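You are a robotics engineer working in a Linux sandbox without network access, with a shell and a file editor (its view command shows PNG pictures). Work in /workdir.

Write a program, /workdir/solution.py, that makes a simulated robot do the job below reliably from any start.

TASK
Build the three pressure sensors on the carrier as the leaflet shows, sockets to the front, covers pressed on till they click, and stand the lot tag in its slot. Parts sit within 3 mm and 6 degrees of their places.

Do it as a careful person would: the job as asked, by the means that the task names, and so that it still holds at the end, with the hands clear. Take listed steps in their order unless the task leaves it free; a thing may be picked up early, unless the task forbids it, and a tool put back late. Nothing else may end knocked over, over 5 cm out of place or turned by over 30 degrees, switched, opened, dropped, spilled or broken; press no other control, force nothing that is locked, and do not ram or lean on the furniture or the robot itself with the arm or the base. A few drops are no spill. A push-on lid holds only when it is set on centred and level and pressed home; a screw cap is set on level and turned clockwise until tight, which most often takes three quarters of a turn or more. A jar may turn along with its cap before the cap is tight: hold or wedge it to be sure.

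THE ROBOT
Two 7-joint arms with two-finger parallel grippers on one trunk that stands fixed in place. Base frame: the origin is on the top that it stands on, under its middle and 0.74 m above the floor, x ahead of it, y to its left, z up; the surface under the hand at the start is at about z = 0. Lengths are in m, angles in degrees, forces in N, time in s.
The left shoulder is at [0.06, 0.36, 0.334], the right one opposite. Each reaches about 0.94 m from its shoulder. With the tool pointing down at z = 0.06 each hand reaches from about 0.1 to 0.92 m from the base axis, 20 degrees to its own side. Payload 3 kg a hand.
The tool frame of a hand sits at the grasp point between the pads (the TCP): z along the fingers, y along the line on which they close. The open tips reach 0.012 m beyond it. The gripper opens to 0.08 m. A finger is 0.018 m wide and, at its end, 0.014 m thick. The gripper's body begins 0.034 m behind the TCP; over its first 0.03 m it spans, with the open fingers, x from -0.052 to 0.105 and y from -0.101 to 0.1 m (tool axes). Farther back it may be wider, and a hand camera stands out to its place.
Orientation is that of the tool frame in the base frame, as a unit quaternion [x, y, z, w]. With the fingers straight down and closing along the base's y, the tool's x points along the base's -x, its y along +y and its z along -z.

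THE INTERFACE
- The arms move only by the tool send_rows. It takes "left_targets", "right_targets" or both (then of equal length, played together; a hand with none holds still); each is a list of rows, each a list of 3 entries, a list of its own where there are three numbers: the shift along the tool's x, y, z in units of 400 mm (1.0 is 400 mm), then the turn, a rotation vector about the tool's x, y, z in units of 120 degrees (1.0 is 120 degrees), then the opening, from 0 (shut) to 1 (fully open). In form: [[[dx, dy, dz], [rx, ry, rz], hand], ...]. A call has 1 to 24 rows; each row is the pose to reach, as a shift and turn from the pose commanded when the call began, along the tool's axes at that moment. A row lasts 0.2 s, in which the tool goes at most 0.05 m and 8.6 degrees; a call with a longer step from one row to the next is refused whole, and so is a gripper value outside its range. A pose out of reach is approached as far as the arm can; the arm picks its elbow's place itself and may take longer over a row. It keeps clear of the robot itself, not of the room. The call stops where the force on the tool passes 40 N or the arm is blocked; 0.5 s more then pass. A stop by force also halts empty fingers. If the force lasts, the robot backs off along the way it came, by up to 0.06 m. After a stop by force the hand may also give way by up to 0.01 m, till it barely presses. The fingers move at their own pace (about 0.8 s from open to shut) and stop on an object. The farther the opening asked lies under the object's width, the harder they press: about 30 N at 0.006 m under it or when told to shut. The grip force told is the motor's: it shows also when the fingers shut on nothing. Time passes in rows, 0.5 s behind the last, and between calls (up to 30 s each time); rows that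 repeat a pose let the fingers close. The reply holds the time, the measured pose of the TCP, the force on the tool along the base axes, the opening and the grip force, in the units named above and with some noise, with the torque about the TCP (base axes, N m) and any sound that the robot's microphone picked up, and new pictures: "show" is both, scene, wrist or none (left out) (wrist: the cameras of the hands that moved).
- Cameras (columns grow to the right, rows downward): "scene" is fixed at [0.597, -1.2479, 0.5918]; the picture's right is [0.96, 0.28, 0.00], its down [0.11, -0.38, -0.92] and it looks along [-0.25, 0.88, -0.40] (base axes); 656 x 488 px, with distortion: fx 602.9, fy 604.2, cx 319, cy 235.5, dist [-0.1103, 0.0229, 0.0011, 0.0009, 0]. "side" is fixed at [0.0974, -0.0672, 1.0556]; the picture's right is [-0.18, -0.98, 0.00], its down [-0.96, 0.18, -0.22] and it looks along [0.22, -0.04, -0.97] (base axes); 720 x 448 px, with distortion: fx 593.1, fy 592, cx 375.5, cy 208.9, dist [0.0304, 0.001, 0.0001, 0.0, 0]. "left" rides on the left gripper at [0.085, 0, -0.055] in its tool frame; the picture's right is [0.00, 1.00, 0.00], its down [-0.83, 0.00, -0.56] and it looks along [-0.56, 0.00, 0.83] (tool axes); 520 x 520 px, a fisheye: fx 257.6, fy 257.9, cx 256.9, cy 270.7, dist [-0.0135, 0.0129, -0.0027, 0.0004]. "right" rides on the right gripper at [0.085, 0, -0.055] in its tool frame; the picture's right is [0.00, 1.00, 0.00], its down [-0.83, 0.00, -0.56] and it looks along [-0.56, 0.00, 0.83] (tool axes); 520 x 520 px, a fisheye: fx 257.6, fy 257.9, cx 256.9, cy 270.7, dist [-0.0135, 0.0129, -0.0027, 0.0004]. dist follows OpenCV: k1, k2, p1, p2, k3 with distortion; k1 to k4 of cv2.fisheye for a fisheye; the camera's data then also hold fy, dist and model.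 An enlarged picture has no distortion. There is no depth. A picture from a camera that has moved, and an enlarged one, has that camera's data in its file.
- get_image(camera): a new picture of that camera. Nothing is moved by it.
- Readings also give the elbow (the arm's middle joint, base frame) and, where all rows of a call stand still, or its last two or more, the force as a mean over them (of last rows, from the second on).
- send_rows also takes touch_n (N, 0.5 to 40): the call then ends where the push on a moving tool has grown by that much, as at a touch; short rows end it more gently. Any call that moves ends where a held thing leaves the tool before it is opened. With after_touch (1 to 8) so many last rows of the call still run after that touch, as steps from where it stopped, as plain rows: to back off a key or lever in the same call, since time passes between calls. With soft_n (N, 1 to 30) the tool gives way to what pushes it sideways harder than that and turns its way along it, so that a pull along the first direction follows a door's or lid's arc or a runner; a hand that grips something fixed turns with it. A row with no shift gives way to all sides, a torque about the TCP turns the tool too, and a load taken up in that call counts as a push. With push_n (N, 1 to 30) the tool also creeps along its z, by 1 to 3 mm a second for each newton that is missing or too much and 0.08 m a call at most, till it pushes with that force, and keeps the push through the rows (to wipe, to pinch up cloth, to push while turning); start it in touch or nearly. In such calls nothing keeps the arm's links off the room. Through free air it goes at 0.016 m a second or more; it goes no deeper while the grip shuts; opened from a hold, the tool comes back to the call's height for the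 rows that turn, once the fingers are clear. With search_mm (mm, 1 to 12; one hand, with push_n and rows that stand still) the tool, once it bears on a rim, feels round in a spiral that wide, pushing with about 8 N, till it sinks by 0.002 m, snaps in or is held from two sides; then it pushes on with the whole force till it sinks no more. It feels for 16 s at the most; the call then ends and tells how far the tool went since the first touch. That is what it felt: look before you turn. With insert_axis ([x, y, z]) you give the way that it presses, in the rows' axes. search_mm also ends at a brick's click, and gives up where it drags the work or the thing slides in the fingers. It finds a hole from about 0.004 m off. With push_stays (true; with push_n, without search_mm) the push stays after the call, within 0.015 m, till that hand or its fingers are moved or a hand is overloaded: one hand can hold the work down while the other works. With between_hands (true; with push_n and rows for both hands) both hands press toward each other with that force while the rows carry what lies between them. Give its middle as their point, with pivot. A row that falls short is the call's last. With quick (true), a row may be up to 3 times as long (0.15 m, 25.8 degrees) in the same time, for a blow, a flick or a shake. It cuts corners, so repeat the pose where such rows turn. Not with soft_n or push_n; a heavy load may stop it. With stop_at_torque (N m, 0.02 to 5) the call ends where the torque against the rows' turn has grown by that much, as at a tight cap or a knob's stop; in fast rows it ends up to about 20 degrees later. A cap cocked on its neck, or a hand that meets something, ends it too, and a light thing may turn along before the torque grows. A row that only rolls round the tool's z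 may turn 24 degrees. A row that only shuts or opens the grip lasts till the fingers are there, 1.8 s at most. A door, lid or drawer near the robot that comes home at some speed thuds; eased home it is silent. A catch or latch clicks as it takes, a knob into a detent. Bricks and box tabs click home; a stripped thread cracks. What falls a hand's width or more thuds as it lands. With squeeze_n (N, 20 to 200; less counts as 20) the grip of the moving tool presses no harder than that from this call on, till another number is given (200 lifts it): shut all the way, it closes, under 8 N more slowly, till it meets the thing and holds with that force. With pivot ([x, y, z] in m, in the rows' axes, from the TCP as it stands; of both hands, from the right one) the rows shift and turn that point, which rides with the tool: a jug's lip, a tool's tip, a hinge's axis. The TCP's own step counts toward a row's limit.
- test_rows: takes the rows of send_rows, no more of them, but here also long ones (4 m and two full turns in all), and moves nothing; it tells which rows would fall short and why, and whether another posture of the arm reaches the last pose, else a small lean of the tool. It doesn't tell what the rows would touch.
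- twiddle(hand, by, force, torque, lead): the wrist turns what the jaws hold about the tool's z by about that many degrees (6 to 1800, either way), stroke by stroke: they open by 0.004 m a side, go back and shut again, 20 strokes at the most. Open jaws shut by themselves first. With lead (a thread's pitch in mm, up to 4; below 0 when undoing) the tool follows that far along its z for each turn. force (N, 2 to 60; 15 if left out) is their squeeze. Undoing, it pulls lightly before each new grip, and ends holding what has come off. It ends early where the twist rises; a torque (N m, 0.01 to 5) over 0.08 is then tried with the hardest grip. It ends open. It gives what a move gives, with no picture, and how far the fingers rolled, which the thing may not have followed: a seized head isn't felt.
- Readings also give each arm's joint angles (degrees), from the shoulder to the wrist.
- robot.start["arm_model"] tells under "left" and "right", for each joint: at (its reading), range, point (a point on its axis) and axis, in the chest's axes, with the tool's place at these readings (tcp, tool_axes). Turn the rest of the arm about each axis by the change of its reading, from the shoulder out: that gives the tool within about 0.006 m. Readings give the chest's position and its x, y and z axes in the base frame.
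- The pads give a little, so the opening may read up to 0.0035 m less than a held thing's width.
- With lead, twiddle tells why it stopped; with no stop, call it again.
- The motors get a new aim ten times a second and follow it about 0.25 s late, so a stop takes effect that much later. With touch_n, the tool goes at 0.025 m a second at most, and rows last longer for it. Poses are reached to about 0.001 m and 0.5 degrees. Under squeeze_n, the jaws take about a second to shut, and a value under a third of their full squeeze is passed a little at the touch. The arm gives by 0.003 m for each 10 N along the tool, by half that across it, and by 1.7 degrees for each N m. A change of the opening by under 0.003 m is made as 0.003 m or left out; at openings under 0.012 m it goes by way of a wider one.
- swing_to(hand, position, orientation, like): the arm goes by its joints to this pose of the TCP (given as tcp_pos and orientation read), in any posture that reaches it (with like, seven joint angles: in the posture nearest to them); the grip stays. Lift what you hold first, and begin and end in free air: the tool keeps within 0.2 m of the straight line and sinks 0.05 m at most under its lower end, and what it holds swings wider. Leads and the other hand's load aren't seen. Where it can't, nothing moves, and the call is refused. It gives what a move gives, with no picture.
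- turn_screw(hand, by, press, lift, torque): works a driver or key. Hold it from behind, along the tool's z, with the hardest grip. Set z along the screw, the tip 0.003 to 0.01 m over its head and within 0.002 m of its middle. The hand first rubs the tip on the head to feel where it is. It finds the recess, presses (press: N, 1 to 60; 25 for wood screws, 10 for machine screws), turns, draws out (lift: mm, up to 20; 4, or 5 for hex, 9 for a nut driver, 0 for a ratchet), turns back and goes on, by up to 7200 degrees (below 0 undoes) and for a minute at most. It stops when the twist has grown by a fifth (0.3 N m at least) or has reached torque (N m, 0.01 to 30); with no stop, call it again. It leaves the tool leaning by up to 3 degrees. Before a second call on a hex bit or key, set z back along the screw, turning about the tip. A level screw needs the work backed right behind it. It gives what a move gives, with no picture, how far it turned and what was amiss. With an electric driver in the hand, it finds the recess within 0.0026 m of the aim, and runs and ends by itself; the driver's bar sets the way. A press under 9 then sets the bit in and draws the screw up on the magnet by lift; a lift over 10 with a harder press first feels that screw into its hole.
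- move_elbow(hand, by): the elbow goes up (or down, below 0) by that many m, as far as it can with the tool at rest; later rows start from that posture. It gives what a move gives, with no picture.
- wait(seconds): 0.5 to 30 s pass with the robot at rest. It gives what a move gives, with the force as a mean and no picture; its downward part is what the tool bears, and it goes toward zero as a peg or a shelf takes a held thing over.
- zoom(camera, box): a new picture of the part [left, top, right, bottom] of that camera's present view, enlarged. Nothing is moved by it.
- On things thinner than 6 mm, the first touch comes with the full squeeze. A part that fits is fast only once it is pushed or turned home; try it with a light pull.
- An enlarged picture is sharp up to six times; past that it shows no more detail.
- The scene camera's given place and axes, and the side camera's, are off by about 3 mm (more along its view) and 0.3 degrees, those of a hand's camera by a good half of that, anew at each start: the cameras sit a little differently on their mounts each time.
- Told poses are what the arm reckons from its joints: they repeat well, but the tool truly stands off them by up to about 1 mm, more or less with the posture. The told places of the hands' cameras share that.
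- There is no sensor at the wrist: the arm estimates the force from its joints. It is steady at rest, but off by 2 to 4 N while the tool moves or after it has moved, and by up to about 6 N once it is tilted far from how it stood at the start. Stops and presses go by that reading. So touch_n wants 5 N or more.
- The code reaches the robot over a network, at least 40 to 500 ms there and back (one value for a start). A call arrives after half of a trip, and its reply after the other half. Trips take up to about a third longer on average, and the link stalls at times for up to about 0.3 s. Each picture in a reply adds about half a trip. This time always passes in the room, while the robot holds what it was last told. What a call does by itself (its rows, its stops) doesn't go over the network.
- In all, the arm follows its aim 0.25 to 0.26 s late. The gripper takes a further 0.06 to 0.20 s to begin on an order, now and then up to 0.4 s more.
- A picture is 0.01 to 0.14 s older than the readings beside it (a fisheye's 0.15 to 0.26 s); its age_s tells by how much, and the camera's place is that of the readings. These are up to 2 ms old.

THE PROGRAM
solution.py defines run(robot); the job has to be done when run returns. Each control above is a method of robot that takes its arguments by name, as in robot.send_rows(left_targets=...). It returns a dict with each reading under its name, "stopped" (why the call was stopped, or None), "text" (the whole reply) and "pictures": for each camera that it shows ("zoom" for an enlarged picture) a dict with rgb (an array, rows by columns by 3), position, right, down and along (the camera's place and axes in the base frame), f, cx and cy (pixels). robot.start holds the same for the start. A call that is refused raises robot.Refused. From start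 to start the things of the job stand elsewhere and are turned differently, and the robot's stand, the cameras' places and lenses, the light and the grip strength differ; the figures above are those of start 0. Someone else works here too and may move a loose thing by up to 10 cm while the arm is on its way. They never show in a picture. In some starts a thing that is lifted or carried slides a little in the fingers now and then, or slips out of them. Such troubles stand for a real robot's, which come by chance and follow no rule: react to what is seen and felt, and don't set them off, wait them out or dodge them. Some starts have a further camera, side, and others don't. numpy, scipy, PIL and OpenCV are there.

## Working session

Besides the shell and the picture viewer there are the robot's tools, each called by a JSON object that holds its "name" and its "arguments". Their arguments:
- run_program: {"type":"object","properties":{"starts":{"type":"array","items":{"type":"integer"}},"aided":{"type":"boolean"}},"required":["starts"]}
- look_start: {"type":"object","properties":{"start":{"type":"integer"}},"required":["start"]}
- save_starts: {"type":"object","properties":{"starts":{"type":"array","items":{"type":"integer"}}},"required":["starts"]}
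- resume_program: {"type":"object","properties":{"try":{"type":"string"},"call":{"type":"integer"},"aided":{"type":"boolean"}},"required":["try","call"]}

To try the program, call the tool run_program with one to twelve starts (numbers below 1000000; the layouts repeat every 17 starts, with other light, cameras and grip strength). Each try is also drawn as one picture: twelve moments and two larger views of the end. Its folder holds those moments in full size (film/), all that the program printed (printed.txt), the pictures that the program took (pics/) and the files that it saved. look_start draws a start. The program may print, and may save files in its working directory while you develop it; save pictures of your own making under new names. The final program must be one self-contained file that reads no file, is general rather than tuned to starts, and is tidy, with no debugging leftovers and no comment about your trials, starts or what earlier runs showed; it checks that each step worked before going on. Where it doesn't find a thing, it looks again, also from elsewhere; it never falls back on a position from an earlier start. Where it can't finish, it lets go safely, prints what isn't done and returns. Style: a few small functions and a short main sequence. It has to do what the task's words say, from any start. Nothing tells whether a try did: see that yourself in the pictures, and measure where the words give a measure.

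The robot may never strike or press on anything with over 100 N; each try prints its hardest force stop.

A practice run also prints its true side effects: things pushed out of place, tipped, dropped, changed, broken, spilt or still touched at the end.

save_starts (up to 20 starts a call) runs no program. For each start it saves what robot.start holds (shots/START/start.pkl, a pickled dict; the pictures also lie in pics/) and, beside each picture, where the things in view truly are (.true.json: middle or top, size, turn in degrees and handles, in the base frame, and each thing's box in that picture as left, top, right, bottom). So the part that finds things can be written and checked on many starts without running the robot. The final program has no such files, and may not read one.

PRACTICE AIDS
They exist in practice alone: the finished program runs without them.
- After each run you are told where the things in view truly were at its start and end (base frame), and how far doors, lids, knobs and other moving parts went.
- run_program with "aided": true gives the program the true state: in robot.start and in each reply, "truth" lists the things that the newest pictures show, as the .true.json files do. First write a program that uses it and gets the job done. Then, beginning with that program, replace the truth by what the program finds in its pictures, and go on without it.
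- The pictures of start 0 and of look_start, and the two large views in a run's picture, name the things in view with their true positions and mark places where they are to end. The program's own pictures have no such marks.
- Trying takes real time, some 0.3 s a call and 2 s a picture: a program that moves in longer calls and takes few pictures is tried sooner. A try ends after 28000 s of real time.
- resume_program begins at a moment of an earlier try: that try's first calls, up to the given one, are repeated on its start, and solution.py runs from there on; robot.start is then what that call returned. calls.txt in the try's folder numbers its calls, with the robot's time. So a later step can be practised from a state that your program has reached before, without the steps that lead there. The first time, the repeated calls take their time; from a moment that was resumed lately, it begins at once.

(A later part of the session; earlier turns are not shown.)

```bash
cd /workdir; cat dev/p3_hand.py; cat dev/t47.py; cat dev/lib.py; cat dev/drop.py; cat dev/dbg1.py
```

```text
# ---------------------------------------------------------------- hands

DOWN = pose(pitch=180)
BASES = {"left": np.array([60, 360]), "right": np.array([60, -360])}
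LANE = 395  # with its wrist at this x, a hand can turn and travel sideways, clear of its own arm and of the leaflet
ROOMY, CRAMPED = 330, 268  # how far from its foot an arm likes to have its wrist, and how far it must
HIGH = 330  # above everything on the table


class Trouble(Exception):
    """A step that did not work."""


def between(A, B, step):
    """Poses on the straight way from A to B, a row apart."""
    shift, turn = B[:3, 3] - A[:3, 3], turn_between(A, B)
    count = 1 + int(max(norm(shift) / step, norm(turn) / 7))
    return [pose(*shift * share) @ A @ turned(turn * share) for share in np.arange(1, count + 1) / count]


def raised(T, by):
    return pose(z=by) @ T


def wrist(T):
    return carry(T, np.array([0, 0, -210]))[:2]


def route(A, B):
    """The corners of the way from A to B."""
    if is_near(A, B, 40, 25):
        return [B]
    return [pose(LANE - max(wrist(T)[0], T[0, 3] - 45)) @ T for T in (A, B)] + [B]


def hand_shapes(T, width):
    return [(PALM, T), (FINGER, T @ pose(y=width / 2)), (FINGER, T @ pose(y=-width / 2, yaw=180))]


class Hand:
    def __init__(self, robot, side):
        self.robot, self.side, self.outward = robot, side, np.sign(BASES[side][1])
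        self.part = self.load = self.span = None  # what it holds, its pose in the tool's frame, its width there
        self.clicked = self.parked = False
        self.read(robot.start)
        self.opening, self.camera_error = min(80, self.width), np.zeros(3)

    def read(self, reply):
        self.pose = pose(*1000 * np.array(reply[self.side + "_tcp_pos"]))
        self.pose[:3, :3] = Rotation.from_quat(reply[self.side + "_orientation"]).as_matrix()
        self.width = 1000 * reply[self.side + "_gripper_width"]
        self.force = np.array(reply[self.side + "_wrist_force"])
        self.twisted = abs(reply[self.side + "_joint angles"][2]) > 30
        self.stopped, self.parked = reply["stopped"], False
        self.clicked |= "snap" in reply["text"]
        if self.part:
            self.part.pose = self.pose @ self.load
            if "left the tool" in reply["text"] or not self.spans(self.span):
                self.part = None
                raise Trouble("it slipped out of the fingers")

    def spans(self, width):
        return max(0.4, width - 4.5) < self.width < width + 3

    def rows(self, poses):
        steps = [(carry(inv(self.pose), T[:3, 3]) / 400, turn_between(self.pose, T) / 120) for T in poses]
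        return {self.side + "_targets": [[shift.tolist(), turn.tolist(), self.opening / 80] for shift, turn in steps]}

    def reaches(self, poses, spare):
        """Whether it can go from pose to pose, with this much to spare towards the arm's foot."""
        inward = [spare * unit(BASES[self.side] - T[:2, 3]) for T in poses]
        rows = self.rows([pose(*shift) @ T for shift, T in zip(inward, poses)])
        try:
            return "every row is in reach" in self.robot.test_rows(**rows)["text"]
        except self.robot.Refused:
            return False

    def room(self, T):
        return norm(wrist(T) - BASES[self.side])

    def move(self, *goals, step=35, **options):
        """Goes straight from pose to pose, and tells whether it got there."""
        path = [T for A, B in zip((self.pose, *goals), goals) for T in between(A, B, step)]
        for first in range(0, len(path), 24):
            poses = path[first:first + 24]
            self.read(self.robot.send_rows(**self.rows(poses), **options))
            if self.stopped or not is_near(self.pose, poses[-1], 8, 1.5):
                return False
        return True

    def travel(self, goal):
        """Goes there by the lane. Where the arm falls short of that, it goes back and comes from high above."""
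        start = self.pose
        if self.move(*route(start, goal)):
            return
        if not self.stopped:
            self.move(*route(self.pose, start))
        if self.stopped or not self.swing(goal):
            raise Trouble(self.stopped or f"the {self.side} hand fell short")

    def feel_to(self, *goals, step=5):
        return self.move(*goals, step=step, touch_n=8)

    def feel_round(self):
        """Feels in a spiral for the hole that what it holds has just missed."""
        self.read(self.robot.send_rows(**self.rows([self.pose] * 3), push_n=10, search_mm=4,
                                       insert_axis=(-self.pose[2, :3]).tolist()))

    def rise_to(self, height):
        if self.pose[2, 3] < height:
            self.move(raised(self.pose, height - self.pose[2, 3]))

    def swing(self, goal):
        """Goes to the goal from high above, where the arm puts its elbow up. Tells whether it got there."""
        top, (x, y) = raised(goal, HIGH - goal[2, 3]), wrist(goal) - BASES[self.side]
        heading = -self.outward * np.degrees(np.arctan2(y, x))
        for back in (0, 130 * self.outward):
            if self.move(pose(max(0, LANE - wrist(self.pose)[0]), back, max(0, HIGH - self.pose[2, 3])) @ self.pose):
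                break
        if self.pose[2, 3] > HIGH - 15:
            with suppress(self.robot.Refused):
                self.read(self.robot.swing_to(hand=self.side, position=(top[:3, 3] / 1000).tolist(),
                                              orientation=Rotation.from_matrix(top[:3, :3]).as_quat().tolist(),
                                              like=[heading, -30, 0, 150, 0, 70, heading]))
        return (is_near(self.pose, top, 20, 5) or self.move(*route(self.pose, top))) and self.move(goal)

    def set_fingers(self, opening):
        self.opening = min(80, opening)
        self.read(self.robot.send_rows(**self.rows([self.pose])))

    def view(self, picture):
        return View(picture, self.pose[:3, :3] @ self.camera_error, hand_shapes(self.pose, self.width))

    def look(self):
        self.read(self.robot.wait(seconds=0.5))
        return self.view(self.robot.get_image(camera=self.side)["pictures"][self.side])

    def look_at(self, point, radius=65):
        """An enlarged view of what lies round the point."""
        wide = self.look()
        half = min(200, radius / wide.pixel(point))
        middle = wide.project(point).clip(half, len(wide.rgb) - half)
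        box = np.hstack([middle - half, middle + half]).astype(int).tolist()
        view = self.view(self.robot.zoom(camera=self.side, box=box)["pictures"]["zoom"])
        view.match_light(wide, point + grid(30, 3))
        return view
exec(open('/workdir/dev/lib.py').read())
d,b,p,V=load_rec('/workdir/runs/053_start51/rec0153.pkl')
T,w=recognise(V,p,d['spot'],b); print(ypr(T),w)
for turn in (0,180):
    for tip in (15,.01):
        U,m=settled(V,p,T@pose(yaw=turn),tip,b); print(turn,tip,ypr(U),round(tilt(U)),round(m,2),could_lie(p.shape,U,b.around(p)),[round(fit([v],p.shape,U,(1,1,.01,.01,.01,.5),b.around(p),1.5)[1],2) for v in V],[paint_share(v,p,U,b) for v in V])
exec(open('/workdir/dev/off.py').read()+''.join(open(f'/workdir/dev/{f}.py').read() for f in('p3_hand','p4_job','p5_plan')))
from ds import *
STALE=('025_14_0280','025_14_0559','025_14_0842','025_14_0700')
class FakeHand(Hand):
    def __init__(s,side): s.side=side; s.outward=np.sign(BASES[side][1]); s.pose=pose(370,300*s.outward,250)@DOWN; s.part=None
    def reaches(s,way,spare): return True
def holder_of(s):
    h=[t for t in things(s%17) if 'holder' in t['name']][0]; return pose(*np.array(h['centre'][:2])*1000,0,h['yaw']+90)
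def setup(d):
    b=Bench(FakeHand('left'),FakeHand('right')); all_={t.name:t for t in (b.carrier,b.holder,b.leaflet,*b.parts)}
    if 'holder' not in d['bench']: b.holder.pose=holder_of(int(d['id'].split('_')[1]))
    for n,(T,done) in d['bench'].items(): all_[n].pose,all_[n].done=T,done
    V=[{k:View(r[k],r['tool'][:3,:3]@r['err'],hand_at(r['tool'],r['width'])) for k in('wide','zoom') if k in r} for r in d['views']]
    return b,all_[d['name']],V
def centre(sh,T): return carry(T,(sh.corners.min(0)+sh.corners.max(0))/2)
def good(d,p,T,a=8,l=5): return abs(tilt(T)-d['truth']['tilt'])<a and norm(centre(p.shape,T)-np.array(d['truth']['centre'])*1000)<l
def pmap(f,L):
    from multiprocessing import Pool; cv2.setNumThreads(1)
    with Pool(2) as P: return P.map(f,L,1)
def load_rec(f):
    d=pickle.load(open(f,'rb')); s=int(f.split('start')[1].split('/')[0])
    b=Bench(FakeHand('left'),FakeHand('right')); all_={t.name:t for t in (b.carrier,b.holder,b.leaflet,*b.parts)}
    for n,(T,done) in d['bench'].items(): all_[n].pose,all_[n].done=T,done
    if 'holder' not in d['bench']:
        b.holder.pose=holder_of(s)
        if not all_['lot tag'].done and d['name']!='lot tag': all_['lot tag'].pose=b.holder.pose@pose(90,0,6)
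    V=[]
    for cam,eye,scr in d['views']:
        v=View(cam,0,list(zip((PALM,FINGER,FINGER),scr))); v.eye=eye; v.gains=d['gains']; V.append(v)
    p=all_[d['name']]; k='cell' if p.kind is CELLS else p.name.split()[-1]
    c=[t for t in d['truth'] if t['name'].endswith(k) and (k in('cell','tag') or t['name'].startswith(p.paint))]
    d['t']=min(c,key=lambda t:norm(np.array(t['centre'])*1000-d['spot'])) if c else None
    return d,b,p,V


# ======== practice: let parts fall on the way, to exercise the recovery
_rng=np.random.default_rng(); _drop={'left':None,'part':None,'seen':set()}
DROP_P={HOUSINGS:.5,CELLS:.7,BOARDS:.7,COVERS:.5,TAGS:1}
_take0=take
def take(part,bench,*a):
    _drop.update(part=part,left=None)
    if part.name not in _drop['seen'] and _rng.random()<DROP_P[part.kind]: _drop['left']=int(_rng.integers(1,26))
    _drop['seen'].add(part.name)
    return _take0(part,bench,*a)
_ga=_Robot.__getattr__
def _ga2(s,k):
    f=_ga(s,k)
    if k!='send_rows': return f
    def g(**kw):
        key=[q for q in kw if q.endswith('targets')][0]; p=_drop['part']; rows=kw[key]
        if _drop['left'] is None or p.hand.part is None or rows[0][2]>0: return f(**kw)
        n=_drop['left']
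        if 'touch_n' in kw: n=0; rows=[[[0,0,0],[0,0,0],0]]*3; kw={}
        if n>=len(rows): _drop['left']-=len(rows); return f(**kw)
        rows=[[a,b,min(1,(p.hand.span+8)/80) if i>=n else 0] for i,(a,b,c) in enumerate(rows[:n+3])]
        _drop['left']=None; r=f(**{**kw,key:rows}); r['stopped']='let fall in practice'; r['text']+=' left the tool'
        _say('    FELL',p.name,np.round(1000*np.array(r[p.hand.side+'_tcp_pos'])))
        return r
    return g
_Robot.__getattr__=_ga2
_mount0=mount
def mount(part,bench,lost=False):
    if not (part.host.done or lost): return
    try: _mount0(part,bench,lost)
    except Trouble as e:
        _say('  ! GAVE UP',e); print('GAVE UP',e)
        try: clear(part.hand,bench)
        except Trouble: part.hand.part=None; part.hand.set_fingers(80)


# ======== debug wrappers
import time as _time
_log=open('log.txt','w'); _trace=open('trace.txt','w'); _n=[0]; _things=[]; _truth={}; _t=[0]
def _say(*a): print(f'{_t[0]:.0f}s c{_n[0]}',*a,file=_log,flush=True)
class _Robot:
    def __init__(s,r): s.r=r; s.start=r.start; s.Refused=r.Refused; s.note(r.start)
    def note(s,r):
        for t in r.get('truth') or []: _truth[t['name'],len([1 for u in r['truth'][:r['truth'].index(t)] if u['name']==t['name']])]=t
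        s.truth=r.get('truth') or getattr(s,'truth',[])
    def __getattr__(s,k):
        def f(**kw):
            r=getattr(s.r,k)(**kw); _n[0]+=1; _t[0]=r.get('time',_t[0]); s.note(r)
            h=[l for l in r['text'].split('\n') if l.startswith('heard')]
            if h: _say('   ',k,h)
            if r.get('stopped') and 'as much as was asked' not in r['stopped']: _say('   ',k,'STOP',r['stopped'][:200])
            if r.get('stopped') and 'as much as was asked' in r['stopped']: print('   TOUCH',r['stopped'][:200],file=_trace)
            if k=='test_rows' and 'every row' not in r['text']: _say("    test",r["text"][5:110].replace('\n',' '))
            if k in('send_rows','move_elbow','swing_to'):
                side=kw.get('hand') or ('left' if 'left_targets' in kw else 'right')
                T=pose(*1000*np.array(r[side+'_tcp_pos'])); T[:3,:3]=Rotation.from_quat(r[side+'_orientation']).as_matrix()
                w=wrist(T)-BASES[side]; e=1000*np.array(r[side+'_elbow']); d=e[:2]-BASES[side]
                print(f'{_t[0]:.0f}s c{_n[0]}',k[:4],side[0],ypr(T@DOWN).round().astype(int),'wr',int(norm(w)),'elbow',e.astype(int),'side',int((w[0]*d[1]-w[1]*d[0])/norm(w)),np.round(r[side+'_joint angles']).astype(int),np.round(r[side+'_wrist_force']),'STOP' if r['stopped'] else '',file=_trace,flush=True)
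            return r
        return f
def _true(part,T):
    k=part.name.split()[0] if part.name.startswith('cell') else part.name.split()[-1]
    c=[t for t in _rob[0].truth if t['name'].endswith(k) and (k in('cell','tag') or t['name'].startswith(part.paint))]
    if not c or T is None: return ''
    m=carry(T,part.shape.corners.min(0)/2+part.shape.corners.max(0)/2); t=min(c,key=lambda t:norm(np.array(t['centre'])*1000-m))
    return f"| est-true {(m-np.array(t['centre'])*1000).round(1)} yaw {t['yaw']+90} tilt {t['tilt']}"
_rob=[]; _q=[0]; _view=[None]
def _wrap(name,after):
    f=globals()[name]
    def g(*a,**k):
        try: r=f(*a,**k)
        except Trouble as e:
            if not getattr(e,'told',0): _say('  !',name,e); e.told=1
            after(None,*a); raise
        after(r,*a); return r
    globals()[name]=g
def _fitq(r,views,*a): _q[0]=round(float(r[1]),2); _view[0]=views[0]
_wrap('fit',_fitq)
def _huntq(r,*a): _q[0]=round(float(r[1]),2)
_wrap('hunt',_huntq)
_l=[0]
_wrap('likeness',lambda r,*a:_l.__setitem__(0,round(float(r),2)))
def _pic(view,items,tag): draw(view,items,f'd{_n[0]:04}_{tag}',1)
def _zxy(T): return np.r_[T[:3,3],Rotation.from_matrix((T@DOWN)[:3,:3]).as_euler('ZXY',degrees=True)].round().astype(int)
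def _surv(r,b):
    _say('carrier',ypr(b.carrier.pose),'holder',b.holder.pose is not None and ypr(b.holder.pose),'leaflet',b.leaflet.pose is not None and ypr(b.leaflet.pose))
    for p in b.parts: _say(' survey',p.name,'MISSING' if p.pose is None else ypr(p.pose),_true(p,p.pose))
_wrap('survey',_surv)
def _sight(r,p,b): _say(' sight',p.name,ypr(p.pose),_l[0],_true(p,p.pose)); _pic(_view[0],[(p.shape,p.pose)],'sight')
_wrap('sight',_sight)
import pickle as _pickle
def _rec(r,views,p,spot,b):
    _say(' recog',p.name,spot.round(),ypr(r[0]),'tilt',round(tilt(r[0])),'M',round(r[1],2),_true(p,r[0]))
    for k,v in enumerate(views): _pic(v,[(p.shape,r[0])],f'rec{k}')
    _pickle.dump(dict(views=[(v.camera,v.eye,v.screens and [T for _,T in v.screens]) for v in views],gains=views[0].gains,name=p.name,spot=spot,truth=_rob[0].truth,result=r,bench={o.name:(o.pose,o.done) for o in (b.carrier,b.holder,b.leaflet,*b.parts)}),open(f'rec{_n[0]:04}.pkl','wb'))
_wrap('recognise',_rec)
_wrap('calibrate',lambda r,h,t:_say('cal',h.side,h.camera_error,ypr(t.carrier.pose)))
_wrap('choose_grip',lambda r,p,t:r and _say(' grip',p.name,p.hand.side,'direct' if r[0].direct else f'OTHER land {landings(p.shape,r[0].load)[0].min():.0f}','tool',_zxy(p.pose@r[0].tool),'w',round(r[0].width),r[1]))
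_wrap('take',lambda r,p,t:_say(' took',p.name,'w',round(p.hand.width,1),p.hand.part and ypr(DOWN@p.hand.load)))
def _load(r,view,p): _say(' load',ypr(DOWN@p.hand.load),_q[0],'w',round(p.hand.width,1),_true(p,p.pose))
_wrap('sight_load',_load)
def _host(r,view,p,T,t): _say(' host' if r else '  ! host weak',ypr(p.host.pose),_q[0]); _pic(view,[(p.shape,p.pose),(p.host.shape,p.host.pose)],'host')
_wrap('sight_host',_host)
_wrap('lower',lambda r,p,g,e,*a:r is not None and _say(' lower','HIGH' if r>2.5 else '',round(r,1),ypr(inv(g)@p.hand.pose@p.hand.load),'tool',_zxy(p.hand.pose),'tilt',round(tilt(g)),'F',p.hand.force,bool(p.hand.stopped)))
def _seat(r,p,t): _say(' SEATED' if r else ' NOT SEATED',p.name,ypr(inv(p.goal)@p.pose),_q[0],_true(p,p.pose)); _pic(_view[0],[(p.shape,p.pose),(p.host.shape,p.host.pose)],'seat')
_wrap('is_seated',_seat)
_wrap('press',lambda r,p:_say(' press',p.hand.clicked))
_wrap('slide',lambda r,p,b:_say('  ! SLIDE',r,p.hand.side,_zxy(p.hand.pose)))
_wrap('pull_holder',lambda r,p,b:r and _say('  ! PULLED',ypr(b.holder.pose)))
_wrap('move_neighbour',lambda r,p,b:r and _say('  ! NEIGHBOUR'))
for _k in ('search','set_down','put_in','clear'): _wrap(_k,lambda *a:0)
_run=run
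def run(robot):
    _rob.append(_Robot(robot)); t0=_time.time(); _run(_rob[0]); _say('cpu',round(_time.process_time()),'wall',round(_time.time()-t0))


_put0=put_in
def put_in(part,b,lost):
    _pickle.dump(dict(bench={o.name:(o.pose,o.done) for o in (b.carrier,b.holder,b.leaflet,*b.parts)},err=[h.camera_error for h in b.hands],bare=np.packbits(b.bare)),open(f'state{_n[0]:04}.pkl','wb'))
    return _put0(part,b,lost)
```

```bash
cd /workdir; ps aux | grep t32 | head; nproc; cat runs/053_start55/printed.txt | tail -120
```

```text
agent    15573  0.0  0.0   4320  2660 ?        S    23:27   0:00 grep t32
2
blue housing: it slipped out of the fingers
black housing: it slipped out of the fingers
white housing: it slipped out of the fingers
cell of the white housing: it slipped out of the fingers
cell of the white housing: there was no room to grip it
cell of the white housing: there was no room to grip it
cell of the white housing: there was no room to grip it
cell of the white housing: there was no room to grip it
cell of the white housing: there was no room to grip it
cell of the white housing: there was no room to grip it
cell of the white housing: there was no room to grip it
cell of the white housing: there was no room to grip it
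cell of the white housing: there was no room to grip it
GAVE UP the cell of the white housing could not be put in
cell of the black housing: it slipped out of the fingers
cell of the blue housing: it slipped out of the fingers
red board: it slipped out of the fingers
blue cover: it slipped out of the fingers
lot tag: it slipped out of the fingers
lot tag: there is no room to set it down
lot tag: there is no room to set it down
lot tag: there is no room to set it down
lot tag: there is no room to set it down
lot tag: the right hand fell short
lot tag: the right hand fell short
lot tag: the right hand fell short
lot tag: the right hand fell short
lot tag: the right hand fell short
GAVE UP the lot tag could not be put in
```

```bash
cd /workdir; grep -n "lot tag" runs/053_start55/log.txt | head -3; awk '/FELL lot tag/{f=1} f' runs/053_start55/log.txt | cut -c1-230 | head -70; ls runs/053_start55/*.pkl
```

```text
16:73s c44  survey lot tag [ 343.8 -335.9    6.     3.8   -0.    -0. ] | est-true [-0.2  1.1  0. ] yaw 4.0 tilt 0
232:1775s c848  grip lot tag right direct tool [ 345 -336   46    4    0   15] w 50 70
233:1780s c851  sight lot tag [ 346.3 -335.5    6.     4.    -2.1   -0.1] 0.91 | est-true [ 1.6  1.5 -0. ] yaw 4.0 tilt 0
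1796s c861     FELL lot tag [ 285. -153.   96.]
1796s c861   ! lower it slipped out of the fingers
1802s c868  host [285.2  -3.4   0.   -0.    0.1   0. ] 0.83
1802s c868  NOT SEATED lot tag [-0.5 -0.3 48.4  0.1  0.1 -0.3] 0.85 | est-true [ 0.3 -0.9 48.4] yaw 90.0 tilt 7
1818s c881  recog lot tag [ 288. -148.   26.] [ 285.3 -119.1   38.6   80.6   90.   170.5] tilt 90 M 0.18 | est-true [ 0.3 11.9  9.6] yaw 90.0 tilt 7
1833s c889  recog lot tag [ 636. -584.   26.] [ 615.8 -625.8   40.8  -30.4  -40.2  -50.6] tilt 61 M 0.02 | est-true [ 331.6 -455.5   22. ] yaw 90.0 tilt 7
1850s c897  recog lot tag [ 284. -292.   26.] [ 265.6 -325.7   25.   -33.6   -0.   -90. ] tilt 90 M 0.01 | est-true [  -7.8 -156.2   -4. ] yaw 90.0 tilt 7
1868s c905  recog lot tag [285. -94.  22.] [ 285.4 -113.5   38.9  169.4   90.  -100.4] tilt 90 M 0.16 | est-true [ 0.3 17.5  9.9] yaw 90.0 tilt 7
1897s c923  recog lot tag [ 280. -316.   26.] [ 293.6 -265.    25.   174.3    0.   -90. ] tilt 90 M 0.01 | est-true [   6.5 -133.9   -4. ] yaw 90.0 tilt 7
1912s c929  grip lot tag right OTHER land 91 tool [ 285 -139   50  -90    0   -5] w 50 70.0
1919s c932  sight lot tag [ 287.9 -123.6   38.6  100.4   90.  -169.9] 0.54 | est-true [3.  7.4 9.6] yaw 90.0 tilt 7
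1925s c936  took lot tag w 48.9 [-20.7  -0.   -9.3 174.4  85.  174.2]
1934s c941  lower HIGH 28.6 [-28.6   0.1  -0.5  -0.1  -0.2  -0.1] tool [ 419 -320   42    0    0   -4] tilt 91 F [-0.8 -0.5  2.8] True
1942s c947  lower HIGH 28.5 [-28.5   0.9  -0.   -0.1  -0.1  -0.1] tool [ 480 -359   42    0    0   -4] tilt 91 F [-2.  -1.5  1.8] True
1949s c953  lower HIGH 28.7 [-28.7   0.6   0.2   0.1  -0.   -0.3] tool [ 420 -440   42    0    0   -4] tilt 91 F [-1.8 -0.8  3.5] True
1950s c954   ! set_down there is no room to set it down
1957s c960  lower HIGH 28.3 [-28.3   0.5  -0.3   0.   -0.    0.2] tool [ 479 -460   42    0    0   -4] tilt 91 F [ 0.4 -1.2  4.1] True
1970s c967     send_rows STOP stopped in row 8 (right hand): the force on the tool passed its limit at 40 N (the readings are from after the stop); the commanded pose is now the measured one
1970s c967  lower HIGH 28.6 [-28.6   0.1  -0.6   0.   -0.    0.2] tool [ 461 -240   42  150    0   -4] tilt 91 F [-0.3 -1.2  0.3] True
1979s c973  lower HIGH 27.6 [-27.5   0.2  -2.2   0.1   0.1   0.1] tool [ 440 -160   42 -150    0    0] tilt 95 F [-0.9 -1.4  3. ] True
1980s c974   ! set_down there is no room to set it down
1991s c980  lower HIGH 28.5 [-28.5  -0.2  -0.9  -0.1  -0.   -0.2] tool [441 -61  42 120   0  -4] tilt 91 F [ 1.1 -1.8  2.8] True
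2000s c986     send_rows STOP stopped in row 8 (right hand): the force on the tool passed its limit at 40 N (the readings are from after the stop); the commanded pose is now the measured one
2000s c986  lower HIGH 27.5 [-27.4   0.8  -2.2   0.1   0.   -0.2] tool [460  20  42 135   0   0] tilt 95 F [-1.1 -1.3  1.8] True
2008s c992  lower HIGH 28.4 [-28.5  -0.1  -0.9  -0.    0.2   0.1] tool [441 100  42 150   0  -4] tilt 91 F [-1.8  0.8  2.7] True
2009s c993   ! set_down there is no room to set it down
2021s c1000  lower HIGH 28.3 [-28.3   0.1  -0.1   0.1  -0.    0.1] tool [439 240  42   0   0  -4] tilt 91 F [-0.3  0.3  2.4] True
2028s c1006  lower HIGH 28.6 [-28.6   0.8  -0.3  -0.   -0.2  -0. ] tool [459 320  42   0   0  -4] tilt 91 F [-0.7 -1.6  2.1] True
2029s c1008     test  hand would fall short: row 2, 3, 4, 5 (row 2: the arm is stretched; short by 0.022 m and 0.0 degrees; no
2029s c1009     test  hand would fall short: row 2, 3, 4, 5 (row 2: the arm is stretched; short by 0.022 m and 0.0 degrees; no
2029s c1010     test  hand would fall short: row 2, 3, 4, 5 (row 2: the arm is stretched; short by 0.042 m and 0.0 degrees; no
2029s c1011     test  hand would fall short: row 2, 3, 4, 5 (row 2: the arm is stretched; short by 0.042 m and 0.0 degrees; no
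2029s c1012     test  hand would fall short: row 2, 3, 4, 5 (row 2: the arm is stretched; short by 0.042 m and 0.0 degrees; no
2037s c1017  lower HIGH 28.3 [-28.2  -0.1  -1.   -0.   -0.4  -0.2] tool [338 320  42   0   0  -4] tilt 91 F [ 0.1 -0.7  3.5] True
2038s c1018   ! set_down there is no room to set it down
2039s c1020     test  hand would fall short: row 2, 3, 4, 5 (row 2: the arm would meet the other arm; short by 0.078 m and 0.0
2045s c1027   ! set_down the right hand fell short
2046s c1029     test  hand would fall short: row 2, 3, 4, 5 (row 2: the arm would meet the other arm; short by 0.078 m and 0.0
2046s c1030     test  hand would fall short: row 2, 3, 4, 5 (row 2: the arm would meet the other arm; short by 0.099 m and 0.0
2046s c1031     test  hand would fall short: row 2, 3, 4, 5 (row 2: the arm would meet the other arm; short by 0.099 m and 0.0
2046s c1032     test  hand would fall short: row 2, 3, 4, 5 (row 2: the arm would meet the other arm; short by 0.099 m and 0.0
2046s c1033     test  hand would fall short: row 2, 3, 4, 5 (row 2: the arm would meet the other arm; short by 0.099 m and 0.0
2046s c1034     test  hand would fall short: row 2, 3, 4, 5 (row 2: the arm would meet the other arm; short by 0.119 m and 0.0
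2053s c1041   ! set_down the right hand fell short
2054s c1043     test  hand would fall short: row 2, 3, 4, 5 (row 2: the arm would meet the other arm; short by 0.078 m and 0.0
2054s c1044     test  hand would fall short: row 2, 3, 4, 5 (row 2: the arm would meet the other arm; short by 0.099 m and 0.0
2054s c1045     test  hand would fall short: row 2, 3, 4, 5 (row 2: the arm would meet the other arm; short by 0.099 m and 0.0
2054s c1046     test  hand would fall short: row 2, 3, 4, 5 (row 2: the arm would meet the other arm; short by 0.099 m and 0.0
2054s c1047     test  hand would fall short: row 2, 3, 4, 5 (row 2: the arm would meet the other arm; short by 0.099 m and 0.0
2054s c1048     test  hand would fall short: row 2, 3, 4, 5 (row 2: the arm would meet the other arm; short by 0.119 m and 0.0
2062s c1055   ! set_down the right hand fell short
2062s c1057     test  hand would fall short: row 2, 3, 4, 5 (row 2: the arm would meet the other arm; short by 0.078 m and 0.0
2062s c1058     test  hand would fall short: row 2, 3, 4, 5 (row 2: the arm would meet the other arm; short by 0.099 m and 0.0
2062s c1059     test  hand would fall short: row 2, 3, 4, 5 (row 2: the arm would meet the other arm; short by 0.099 m and 0.0
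2062s c1060     test  hand would fall short: row 2, 3, 4, 5 (row 2: the arm would meet the other arm; short by 0.099 m and 0.0
2062s c1061     test  hand would fall short: row 2, 3, 4, 5 (row 2: the arm would meet the other arm; short by 0.099 m and 0.0
2062s c1062     test  hand would fall short: row 2, 3, 4, 5 (row 2: the arm would meet the other arm; short by 0.119 m and 0.0
2070s c1069   ! set_down the right hand fell short
2071s c1071     test  hand would fall short: row 2, 3, 4, 5 (row 2: the arm would meet the other arm; short by 0.078 m and 0.0
2071s c1072     test  hand would fall short: row 2, 3, 4, 5 (row 2: the arm would meet the other arm; short by 0.099 m and 0.0
2071s c1073     test  hand would fall short: row 2, 3, 4, 5 (row 2: the arm would meet the other arm; short by 0.099 m and 0.0
2071s c1074     test  hand would fall short: row 2, 3, 4, 5 (row 2: the arm would meet the other arm; short by 0.099 m and 0.0
2071s c1075     test  hand would fall short: row 2, 3, 4, 5 (row 2: the arm would meet the other arm; short by 0.099 m and 0.0
2071s c1076     test  hand would fall short: row 2, 3, 4, 5 (row 2: the arm would meet the other arm; short by 0.119 m and 0.0
2078s c1083   ! set_down the right hand fell short
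2078s c1083   ! GAVE UP the lot tag could not be put in
2079s c1085     test  hand would fall short: row 2, 3, 4, 5 (row 2: the arm would meet the other arm; short by 0.078 m and 0.0
2079s c1086     test  hand would fall short: row 2, 3, 4, 5 (row 2: the arm would meet the other arm; short by 0.099 m and 0.0
2079s c1087     test  hand would fall short: row 2, 3, 4, 5 (row 2: the arm would meet the other arm; short by 0.099 m and 0.0
2079s c1088     test  hand would fall short: row 2, 3, 4, 5 (row 2: the arm would meet the other arm; short by 0.099 m and 0.0
runs/053_start55/rec0071.pkl
runs/053_start55/rec0115.pkl
runs/053_start55/rec0123.pkl
runs/053_start55/rec0131.pkl
runs/053_start55/rec0139.pkl
runs/053_start55/rec0188.pkl
runs/053_start55/rec0196.pkl
runs/053_start55/rec0204.pkl
runs/053_start55/rec0212.pkl
runs/053_start55/rec0220.pkl
runs/053_start55/rec0228.pkl
runs/053_start55/rec0236.pkl
runs/053_start55/rec0244.pkl
runs/053_start55/rec0257.pkl
runs/053_start55/rec0265.pkl
runs/053_start55/rec0273.pkl
runs/053_start55/rec0281.pkl
runs/053_start55/rec0289.pkl
runs/053_start55/rec0338.pkl
runs/053_start55/rec0358.pkl
runs/053_start55/rec0378.pkl
runs/053_start55/rec0392.pkl
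runs/053_start55/rec0406.pkl
runs/053_start55/rec0420.pkl
runs/053_start55/rec0440.pkl
runs/053_start55/rec0448.pkl
runs/053_start55/rec0462.pkl
runs/053_start55/rec0476.pkl
runs/053_start55/rec0484.pkl
runs/053_start55/rec0516.pkl
runs/053_start55/rec0580.pkl
runs/053_start55/rec0628.pkl
runs/053_start55/rec0806.pkl
runs/053_start55/rec0814.pkl
runs/053_start55/rec0881.pkl
runs/053_start55/rec0889.pkl
runs/053_start55/rec0897.pkl
runs/053_start55/rec0905.pkl
runs/053_start55/rec0923.pkl
runs/053_start55/state0047.pkl
runs/053_start55/state0058.pkl
runs/053_start55/state0091.pkl
runs/053_start55/state0102.pkl
runs/053_start55/state0159.pkl
runs/053_start55/state0170.pkl
runs/053_start55/state0312.pkl
runs/053_start55/state0325.pkl
runs/053_start55/state0345.pkl
runs/053_start55/state0365.pkl
runs/053_start55/state0379.pkl
runs/053_start55/state0393.pkl
runs/053_start55/state0407.pkl
runs/053_start55/state0427.pkl
runs/053_start55/state0449.pkl
runs/053_start55/state0463.pkl
runs/053_start55/state0485.pkl
runs/053_start55/state0503.pkl
runs/053_start55/state0552.pkl
runs/053_start55/state0567.pkl
runs/053_start55/state0600.pkl
runs/053_start55/state0615.pkl
runs/053_start55/state0648.pkl
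runs/053_start55/state0684.pkl
runs/053_start55/state0723.pkl
runs/053_start55/state0750.pkl
runs/053_start55/state0782.pkl
runs/053_start55/state0793.pkl
runs/053_start55/state0847.pkl
runs/053_start55/state0863.pkl
```

```bash
cd /workdir; cat dev/p1_shapes.py dev/p2_vision.py
```

```text
"""Builds the three pressure sensors on the carrier and stands the lot tag in its slot.

Lengths are in mm, angles in degrees, poses are 4 x 4 matrices. A thing's frame lies in the middle
of its foot, with x to the back, y to the left and z up. Things are found by laying their outlines
over the pictures of the hand cameras.
"""
from contextlib import suppress
from dataclasses import dataclass
from functools import cached_property
from itertools import product

import cv2
import numpy as np
from numpy.lib.stride_tricks import sliding_window_view
from numpy.linalg import inv, norm
from scipy.spatial import ConvexHull
from scipy.spatial.transform import Rotation

# ---------------------------------------------------------------- geometry

UP = np.array([0, 0, 1.0])


def pose(x=0, y=0, z=0, yaw=0, pitch=0, roll=0):
    T = np.eye(4)
    T[:3, :3] = Rotation.from_euler("ZYX", [yaw, pitch, roll], degrees=True).as_matrix()
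    T[:3, 3] = x, y, z
    return T


def turned(vector):
    T = np.eye(4)
    T[:3, :3] = Rotation.from_rotvec(vector, degrees=True).as_matrix()
    return T


def about(point, vector):
    return pose(*point) @ turned(vector) @ pose(*-point)


def unit(vector):
    return vector / norm(vector)


def rotation(a, b):
    """The rotation vector that takes the direction a to b."""
    axis = np.cross(a, b)
    return axis / (norm(axis) + 1e-9) * np.degrees(np.arctan2(norm(axis), a @ b))


def tilt(T):
    return np.degrees(np.arccos(T[2, 2].clip(-1, 1)))


def carry(T, points):
    return points @ T[:3, :3].T + T[:3, 3]


def turn_between(A, B):
    """The rotation vector from A to B, in A's axes."""
    return Rotation.from_matrix(A[:3, :3].T @ B[:3, :3]).as_rotvec(degrees=True)


def is_near(A, B, distance, angle):
    return norm(A[:3, 3] - B[:3, 3]) < distance and norm(turn_between(A, B)) < angle


def grid(reach, step):
    ticks = np.arange(-reach, reach + step / 2, step)
    return np.array([(x, y, 0) for x, y in product(ticks, ticks)])


def oblong(x0, x1, y0, y1, z):
    return np.array([(x0, y0, z), (x1, y0, z), (x1, y1, z), (x0, y1, z)], float)


def circle(radius, z, x=0, y=0, n=16):
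    a = np.arange(n) * 2 * np.pi / n
    radius *= 1 + (np.pi / n) ** 2 / 3
    return np.stack([x + radius * np.cos(a), y + radius * np.sin(a), z + 0 * a], 1)


def block(x0, x1, y0, y1, z0, z1, chamfer=0.0):
    return np.vstack([oblong(x0 + i, x1 - i, y0 + j, y1 - j, z)
                      for i, j, k in chamfer * (1 - np.eye(3)) for z in (z0 + k, z1 - k)])


def stack(x0, x1, y0, y1, *levels):
    """The corners of an oblong body, given as (inset, height) of its levels."""
    return np.vstack([oblong(x0 + i, x1 - i, y0 + i, y1 - i, z) for i, z in levels])


def pieces(a, b, length):
    ends = np.linspace(a, b, 2 + int(norm(b - a) / length))
    return list(zip(ends, ends[1:]))


def creases(body, piece):
    """The pieces of a convex body's edges, each with the planes of the two faces that meet there."""
    hull = ConvexHull(body)
    for (i, k), j in np.ndenumerate(hull.neighbors):
        a, b = body[np.delete(hull.simplices[i], k)]
        if i < j and norm(b - a) > 1.7 and not np.allclose(*hull.equations[[i, j]], atol=1e-3):
            yield from ((ends, hull.equations[[i, j]]) for ends in pieces(a, b, piece))


class Shape:
    """Convex bodies, with closed lines marked on them. Walls stand for a body that is hollow."""

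    def __init__(self, bodies, marks=(), walls=None, piece=9.3):
        lines = [line for body in bodies for line in creases(body, piece)]
        lines += [(ends, [(0, 0, 0, 1), (0, 0, 0, -1)])
                  for mark in marks for a, b in zip(mark, np.roll(mark, 1, 0)) for ends in pieces(a, b, piece)]
        self.edges, self.faces = map(np.array, zip(*lines))
        self.solids = [np.unique(ConvexHull(b).equations.round(5), axis=0) for b in walls or bodies]
        self.corners = np.vstack(bodies)
        self.points = np.vstack([self.edges.reshape(-1, 3), *(walls or []), *(b.mean(0) for b in walls or bodies)])
        self.boxes = [((b.min(0) + b.max(0)) / 2, np.ptp(b, axis=0)) for b in bodies + (walls or [])]
        self.middle, self.size = self.boxes[0]
        self.skin = self.middle + 0.85 * (np.mean([ends for ends, _ in creases(bodies[0], piece)], 1) - self.middle)

    def hides(self, T, points, eye):
        points, eye = carry(inv(T), points), carry(inv(T), eye)
        hidden = np.zeros(len(points), bool)
        for planes in self.solids:
            a, b = (p @ planes[:, :3].T + planes[:, 3] + 0.15 for p in (points, eye))
            crossing = a / (a - b + 1e-9)
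            enter = np.where(a > 0, np.where(b > 0, 2, crossing), 0).max(1)
            hidden |= enter < np.where((a <= 0) & (b > 0), crossing, 1).min(1)
        return hidden

    def outline(self, T, eye, others=()):
        """The pieces of its silhouette and of its marks that neither it nor the others hide."""
        facing = self.faces @ np.append(carry(inv(T), eye), 1) > 0
        edges = carry(T, self.edges[facing[:, 0] != facing[:, 1]])
        for shape, place in [(self, T), *others]:
            near_ends = 0.6 * edges + 0.4 * edges.mean(1, keepdims=True)
            edges = edges[~shape.hides(place, near_ends.reshape(-1, 3), eye).reshape(-1, 2).any(1)]
        return edges

    def lowest(self, T):
        return carry(T, self.corners)[:, 2].min()

    def gaps(self, points):
        """How near each point, given in its frame, comes to it; below 0 inside."""
        return np.min([(points @ planes[:, :3].T + planes[:, 3]).max(1) for planes in self.solids], 0)

    def pinches(self, turns):
        """Where it can be pinched: the middle, the axis, the width, and the points at which both sides are solid."""
        for (middle, size), axis, turn in product(self.boxes, np.eye(3), turns):
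            ticks = [np.linspace(-s / 2, s / 2, 3 + int(s)) if s else [0] for s in size * (1 - axis)]
            points = carry(pose(*middle, turn), np.array(list(product(*ticks))))
            width, axis = size @ axis, carry(pose(yaw=turn), axis)
            points = points[np.maximum(*(self.gaps(points + side * width * axis) for side in (0.5, -0.5))) < 0.3]
            if len(points) and width < 76:
                yield middle, axis, width, points


def meet(a, A, b, B, margin):
    """Whether two shapes come nearer than the margin."""
    p, q = carry(A, a.corners), carry(B, b.corners)
    return (np.maximum(p.min(0) - q.max(0), q.min(0) - p.max(0)).max() < margin
            and min(a.gaps(carry(inv(A) @ B, b.points)).min(), b.gaps(carry(inv(B) @ A, a.points)).min()) < margin)


def mirrored(body):
    return [body * (i, j, 1) for i, j in product((1, -1), (1, -1))]


def fence(x, y, thickness, z0, z1):
    """Four walls round a hollow."""
    return mirrored(block(-x, x, y - thickness, y, z0, z1))[:2] + mirrored(block(x - thickness, x, -y, y, z0, z1))[::2]


PLATE, NESTS, SLOT = 8, (90, 0, -90), -149
BRACKET = [np.vstack([block(23.5, 39.5, 24.5, 29.5, PLATE, 12.8), oblong(23.5, 39.5, 26, 29.5, 15)]),
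           np.vstack([block(34.5, 39.5, 13.5, 24.5, PLATE, 12.8), oblong(36, 39.5, 13.5, 24.5, 15)])]
CARRIER = Shape([stack(-67, 60, -170, 144, (0, 0), (0, PLATE - 1), (1, PLATE))]
                + [wall + (0, SLOT, 0) for wall in fence(29, 6, 2.8, PLATE, 18)]
                + [b + (0, y, 0) for leg in BRACKET for b in mirrored(leg) for y in NESTS], piece=17)
HOLDER = Shape([block(-110, 110, -115, 115, 0, 6), block(2, 8, -104, 104, 6, 13), block(38, 44, -104, 104, 6, 13)]
               + [wall + (90, 0, 0) for wall in fence(6, 29, 2.8, 6, 16)], [oblong(-110, -96, -35, 35, 6)], piece=17)
SOCKET = block(-48, -32, -10, 10, 8, 19.6, 1.5)
POST = np.vstack([circle(radius, z, 23.65, 13.75, n=6) for radius, z in ((3.7, 3), (3.7, 13), (0.7, 17))])
HOUSING = Shape([stack(-34, 34, -24, 24, (1, 0), (0, 1), (0, 27), (1, 28)), SOCKET],
                [oblong(-31, 31, -21, 21, 28), circle(11.8, 7)],
                [SOCKET, block(-33, 33, -23, 23, 0, 3), block(-34, -31, -23, 23, 1, 27)]
                + fence(33, 23, 2, 0, 28) + mirrored(POST))
COVER = Shape([stack(-37.3, 37.3, -27.3, 27.3, (0, 0), (0, 9), (1, 10))],
              [oblong(-18, 2, -18, 18, 10), circle(4, 10, x=22, n=8), oblong(-34.6, 34.6, -24.6, 24.6, 0)],
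              [stack(-37.3, 37.3, -27.3, 27.3, (0, 5.6), (0, 9), (1, 10))] + fence(37.3, 27.3, 2.7, 0, 9))
BOARD = Shape([block(-29.25, 29.25, -19.25, 19.25, 0, 1.6), block(-7, 7, -7, 7, 0.6, 13.7, 1)],
              mirrored(circle(3.3, 1.6, 23.65, 13.75, n=8)) + mirrored(oblong(14, 22, -4, 4, 2.3))[::2])
CELL = Shape([np.vstack([circle(8, 0), circle(9, 1), circle(9, 7.5), circle(8, 8.5)])],
             [circle(6.2, 8.6), circle(8.65, 7.85), circle(8.65, 0.65)])
TAG = Shape([block(-1.5, 1.5, -25, 25, 0, 42, 0.6)])
LEAFLET = Shape([np.vstack([block(0, 193, -210, 210, 0, 3), oblong(132, 138, -210, 210, 265)])], piece=20)
FINGER = Shape([block(-9, 9, 0, 14, -9, 12),
                np.vstack([oblong(-9, 9, 5, 14, -9), block(-10.5, 10.5, 12, 26, -37, -26)])])
PALM = Shape([np.vstack([oblong(-22, 22, -100, 100, -35), block(-32, 32, -102, 102, -100, -55)]),
              block(-50, 50, -50, 50, -300, -100)], piece=15)
CAMERAS = Shape([block(65, 105, -20, 20, -78, -40), block(-52.5, -30, -21, 21, -82, -45.5)], piece=6)


# ---------------------------------------------------------------- vision

TABLE_BLUE = np.array([72, 113, 150])
CELL_SIZE = 4
TABLE_GRID = grid(660, CELL_SIZE).reshape(331, 331, 3) + (360, 0, 0)
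PAINTS = {  # ranges of hue, saturation and value, in the light in which the table is TABLE_BLUE
    "white": ((-60, 300), (0, 0.2), (115, 999)), "black": ((-60, 300), (0, 0.45), (0, 115)),
    "blue": ((216, 250), (0.55, 1), (0, 999)), "red": ((-30, 14), (0.3, 1), (0, 999)),
    "green": ((85, 175), (0.2, 1), (0, 999)), "yellow": ((34, 65), (0.4, 1), (0, 999)),
    "brass": ((25, 65), (0.2, 1), (0, 999)), "orange": ((12, 33), (0.45, 1), (0, 999)),
    "table": ((195, 216), (0.25, 0.8), (60, 999))}


class View:
    """One picture of a hand camera, with the (shape, pose) pairs that stand in its way."""

    def __init__(self, picture, offset, screens):
        self.camera, self.screens = picture, screens
        self.eye = 1000 * picture["position"] + offset
        self.axes = np.array([picture[k] for k in ("right", "down", "along")])
        self.rgb = cv2.GaussianBlur(picture["rgb"].astype(np.float32), (0, 0), 0.7)

    def project(self, points):
        c, p = self.camera, (points - self.eye) @ self.axes.T
        scale = 1 / np.maximum(p[..., 2], 1e-3)
        if c.get("model") == "fisheye":
            side = np.hypot(p[..., 0], p[..., 1]) + 1e-9
            angle = np.arctan2(side, p[..., 2])
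            scale = np.where(angle < 1.08, angle * np.polyval([*c["dist"][::-1], 1], angle ** 2), 9) / side
        return p[..., :2] * scale[..., None] * (c["f"], c.get("fy", c["f"])) + (c["cx"], c["cy"])

    def shows(self, points):
        uv = self.project(points)
        return ((uv > 3) & (uv < np.array(self.rgb.shape[1::-1]) - 4)).all(-1)

    def colours(self, points):
        uv = self.project(points).astype(np.float32).reshape(len(points), -1, 2)
        return cv2.remap(self.rgb, uv, None, cv2.INTER_LINEAR, borderMode=cv2.BORDER_REPLICATE).reshape(points.shape)

    def contrast(self, points, side):
        """From 0 to 1: how much the picture differs on the two sides of the points."""
        a, b = self.colours(points + side), self.colours(points - side)
        change = norm(a - b, axis=-1) / ((a + b).mean(-1) / 2 + 25)
        return change / (change + 0.4)

    @cached_property
    def gains(self):
        near = TABLE_GRID[norm(TABLE_GRID[..., :2] - self.eye[:2], axis=2) < 250]
        colours = self.colours(near[self.shows(near)])
        blueness = (colours[:, 2] - colours[:, 0]) / (colours.sum(1) + 30)
        low, high = np.percentile(blueness, [60, 90])
        return TABLE_BLUE / np.median(colours[(blueness >= low) & (blueness <= high)], 0)

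    def match_light(self, other, points):
        self.gains = other.gains * other.colours(points).mean(0) / self.colours(points).mean(0)

    def painted(self, points, paint, shade=1):
        rgb = (self.colours(points) * self.gains / shade).astype(np.float32).reshape(len(points), -1, 3)
        hsv = cv2.cvtColor(rgb, cv2.COLOR_RGB2HSV).reshape(points.shape)
        hsv[..., 0] = (hsv[..., 0] + 60) % 360 - 60
        low, high = np.array(PAINTS[paint]).T
        return ((hsv >= low) & (hsv <= high)).all(-1) & self.shows(points)

    def without(self, things, points, mask):
        """The mask without the points at which the picture shows one of the things."""
        for shape, T in things:
            mask[mask] = ~shape.hides(T, 2 * points[mask] - self.eye, self.eye)
        return mask

    def pixel(self, point):
        return norm(point - self.eye) / self.camera["f"]

    def outline(self, shape, T, others=()):
        """The pieces of outline in sight, and for each the direction across it and the line of sight."""
        edges = shape.outline(T, self.eye, [*self.screens, *others])
        edges = edges[self.shows(edges).all(1)]
        across = np.cross(edges[:, 0] - self.eye, edges[:, 1] - self.eye)
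        return edges, across / norm(across, axis=1, keepdims=True)

    def nearest_edges(self, edges, across, reach):
        """How far across each piece an edge of the picture lies, and how strong that is."""
        step = max(0.7 * self.pixel(edges.mean((0, 1))), reach / 8)
        ticks = np.arange(-int(2 * reach / step) - 3, int(2 * reach / step) + 4) * step
        along = np.linspace(edges[:, 0], edges[:, 1], 9, axis=1)[:, 1:-1]
        profile = self.colours(along[:, :, None] + ticks[:, None] * across[:, None, None]).mean(1)
        slope = norm(profile[:, 2:] - profile[:, :-2], axis=2)
        before, here, after = slope[:, :-2], slope[:, 1:-1], slope[:, 2:]
        strength = here * (here >= np.maximum(before, after)) / (profile[:, 2:-2].mean(2) + 25)
        best = np.arange(len(edges)), (strength * np.exp(-(ticks[2:-2] / reach) ** 2 / 2)).argmax(1)
        fine = (before - after)[best] / np.minimum((before - 2 * here + after)[best], -1e-6) / 2
        return ticks[2:-2][best[1]] + step * fine.clip(-0.5, 0.5), strength[best]


def patches(mask, size, least=0.03):
    """The middles of the patches of about this size in a mask of the table, the clearest first."""
    mask = cv2.morphologyEx(np.float32(mask), cv2.MORPH_CLOSE, np.ones([int(0.25 * size / CELL_SIZE) * 2 + 1] * 2))
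    inner, outer = (cv2.GaussianBlur(mask, (0, 0), share * size / CELL_SIZE) for share in (0.35, 0.7))
    score = inner - outer
    peaks = (score == cv2.dilate(score, np.ones((7, 7)))) & (score > least)
    return TABLE_GRID[peaks][np.argsort(-score[peaks])]


def fit(views, shape, T, slack, others=(), reach=2.5, axes=np.eye(3)):
    """The pose near T that lays the outline on the pictures' edges, and the share of it that then lies on one.

    slack is how far it may shift along and turn about the axes.
    """
    finest, moved = max(0.45, *(1.2 * view.pixel(carry(T, shape.middle)) for view in views)), np.zeros(6)
    for reach in np.geomspace(max(reach, finest), finest, 5).tolist() + [finest]:
        seen = [view.outline(shape, T, others) for view in views]
        seen = [(edges, across, *view.nearest_edges(edges, across, reach))
                for view, (edges, across) in zip(views, seen) if len(edges) > 5]
        if not seen:
            return T, 0.0
        edges, across, off, strength = map(np.concatenate, zip(*seen))
        middle = carry(T, shape.middle)
        J = np.hstack([across @ axes, np.radians(np.cross(edges.mean(1) - middle, across)) @ axes])
        prior, step = np.diag(1 / np.square(slack)), np.zeros(6)
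        for spread in (1, 0.6, 0.4, 0.4):
            weight = strength / (strength + 0.15) / ((off - J @ step) ** 2 + (spread * reach) ** 2)
            step = np.linalg.solve(J.T * weight @ J + prior, J.T * weight @ off - prior @ moved)
        T = pose(*axes @ step[:3]) @ about(middle, axes @ step[3:]) @ T
        moved += step
    return T, np.mean(np.exp(-((off - J @ step) / finest * 1.5) ** 2) * np.minimum(1, strength / 0.1))


def best(findings):
    return max(findings, key=lambda finding: finding[1], default=(np.eye(4), 0.0))


def shifted(view, shape, T, shifts, step):
    """The pose at that shift at which the outline lies on most contrast, and how much that is."""
    edges, across = view.outline(shape, T)
    if len(edges) < 6:
        return T, 0.0
    score = view.contrast(edges.mean(1) + shifts[:, None], across * max(0.7 * step, view.pixel(T[:3, 3]))).mean(1)
    return pose(*shifts[score.argmax()]) @ T, score.max()


def hunt(view, shape, poses, shifts, step, slack, others=(), axes=np.eye(3)):
    """Tries each of the poses at each of the shifts, and fits the best few."""
    trials = ranked(shifted(view, shape, T, shifts, step) for T in poses)
    return best(fit([view], shape, T, slack, others, 1.2 * step, axes) for T, _ in trials[:4])


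def ranked(findings):
    return sorted(findings, key=lambda finding: -finding[1])


def guesses(view, shape, spot, painted, reach=36, attitudes=200):
    """Poses of any attitude near the spot in which the shape would look like the picture, the likeliest first."""
    step, spins = 2 if shape is CELL else 3, np.arange(0, 360, 10)
    frame, distance = pose(*spot) @ turned(rotation(UP, view.eye - spot)), norm(view.eye - spot)
    n, m = int(52 / step), int(reach / step)
    plane = carry(frame, grid((n + m) * step, step)).reshape(2 * (n + m) + 1, -1, 3)
    weight = 0.5 + 0.5 * cv2.dilate(painted(plane).astype(np.float32), np.ones((3, 3)))
    maps = [view.contrast(plane, frame[:3, :3] @ side) * weight - 0.25 for side in circle(0.7 * step, 0, n=24)]
    windows = sliding_window_view(np.float32(maps), (2 * m + 1, 2 * m + 1), (1, 2))
    trials = []
    for k in np.arange(0.5, attitudes):
        T = pose(pitch=np.degrees(np.arccos(1 - 2 * k / attitudes))) @ pose(yaw=137.5 * k) @ pose(*-shape.middle)
        edges = shape.outline(T, distance * UP)
        ends = edges @ (1, 1j, 0) / (1 - edges[..., 2] / distance) * np.exp(1j * np.radians(spins))[:, None, None]
        middles, along = ends.mean(2) / step + n + n * 1j, ends[..., 1] - ends[..., 0]
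        index = np.rint([np.angle(along * 1j) * 12 / np.pi, middles.real, middles.imag]).astype(int)
        score = np.einsum("seij,e->sij", windows[tuple(index)], np.float32(abs(along[0])))
        s, i, j = np.unravel_index(score.argmax(), score.shape)
        shift = about(view.eye, rotation(spot - view.eye, plane[n + i, n + j] - view.eye))
        trials.append((shift @ frame @ pose(yaw=spins[s]) @ T, score.max()))
    return [T for T, _ in ranked(trials)]
```

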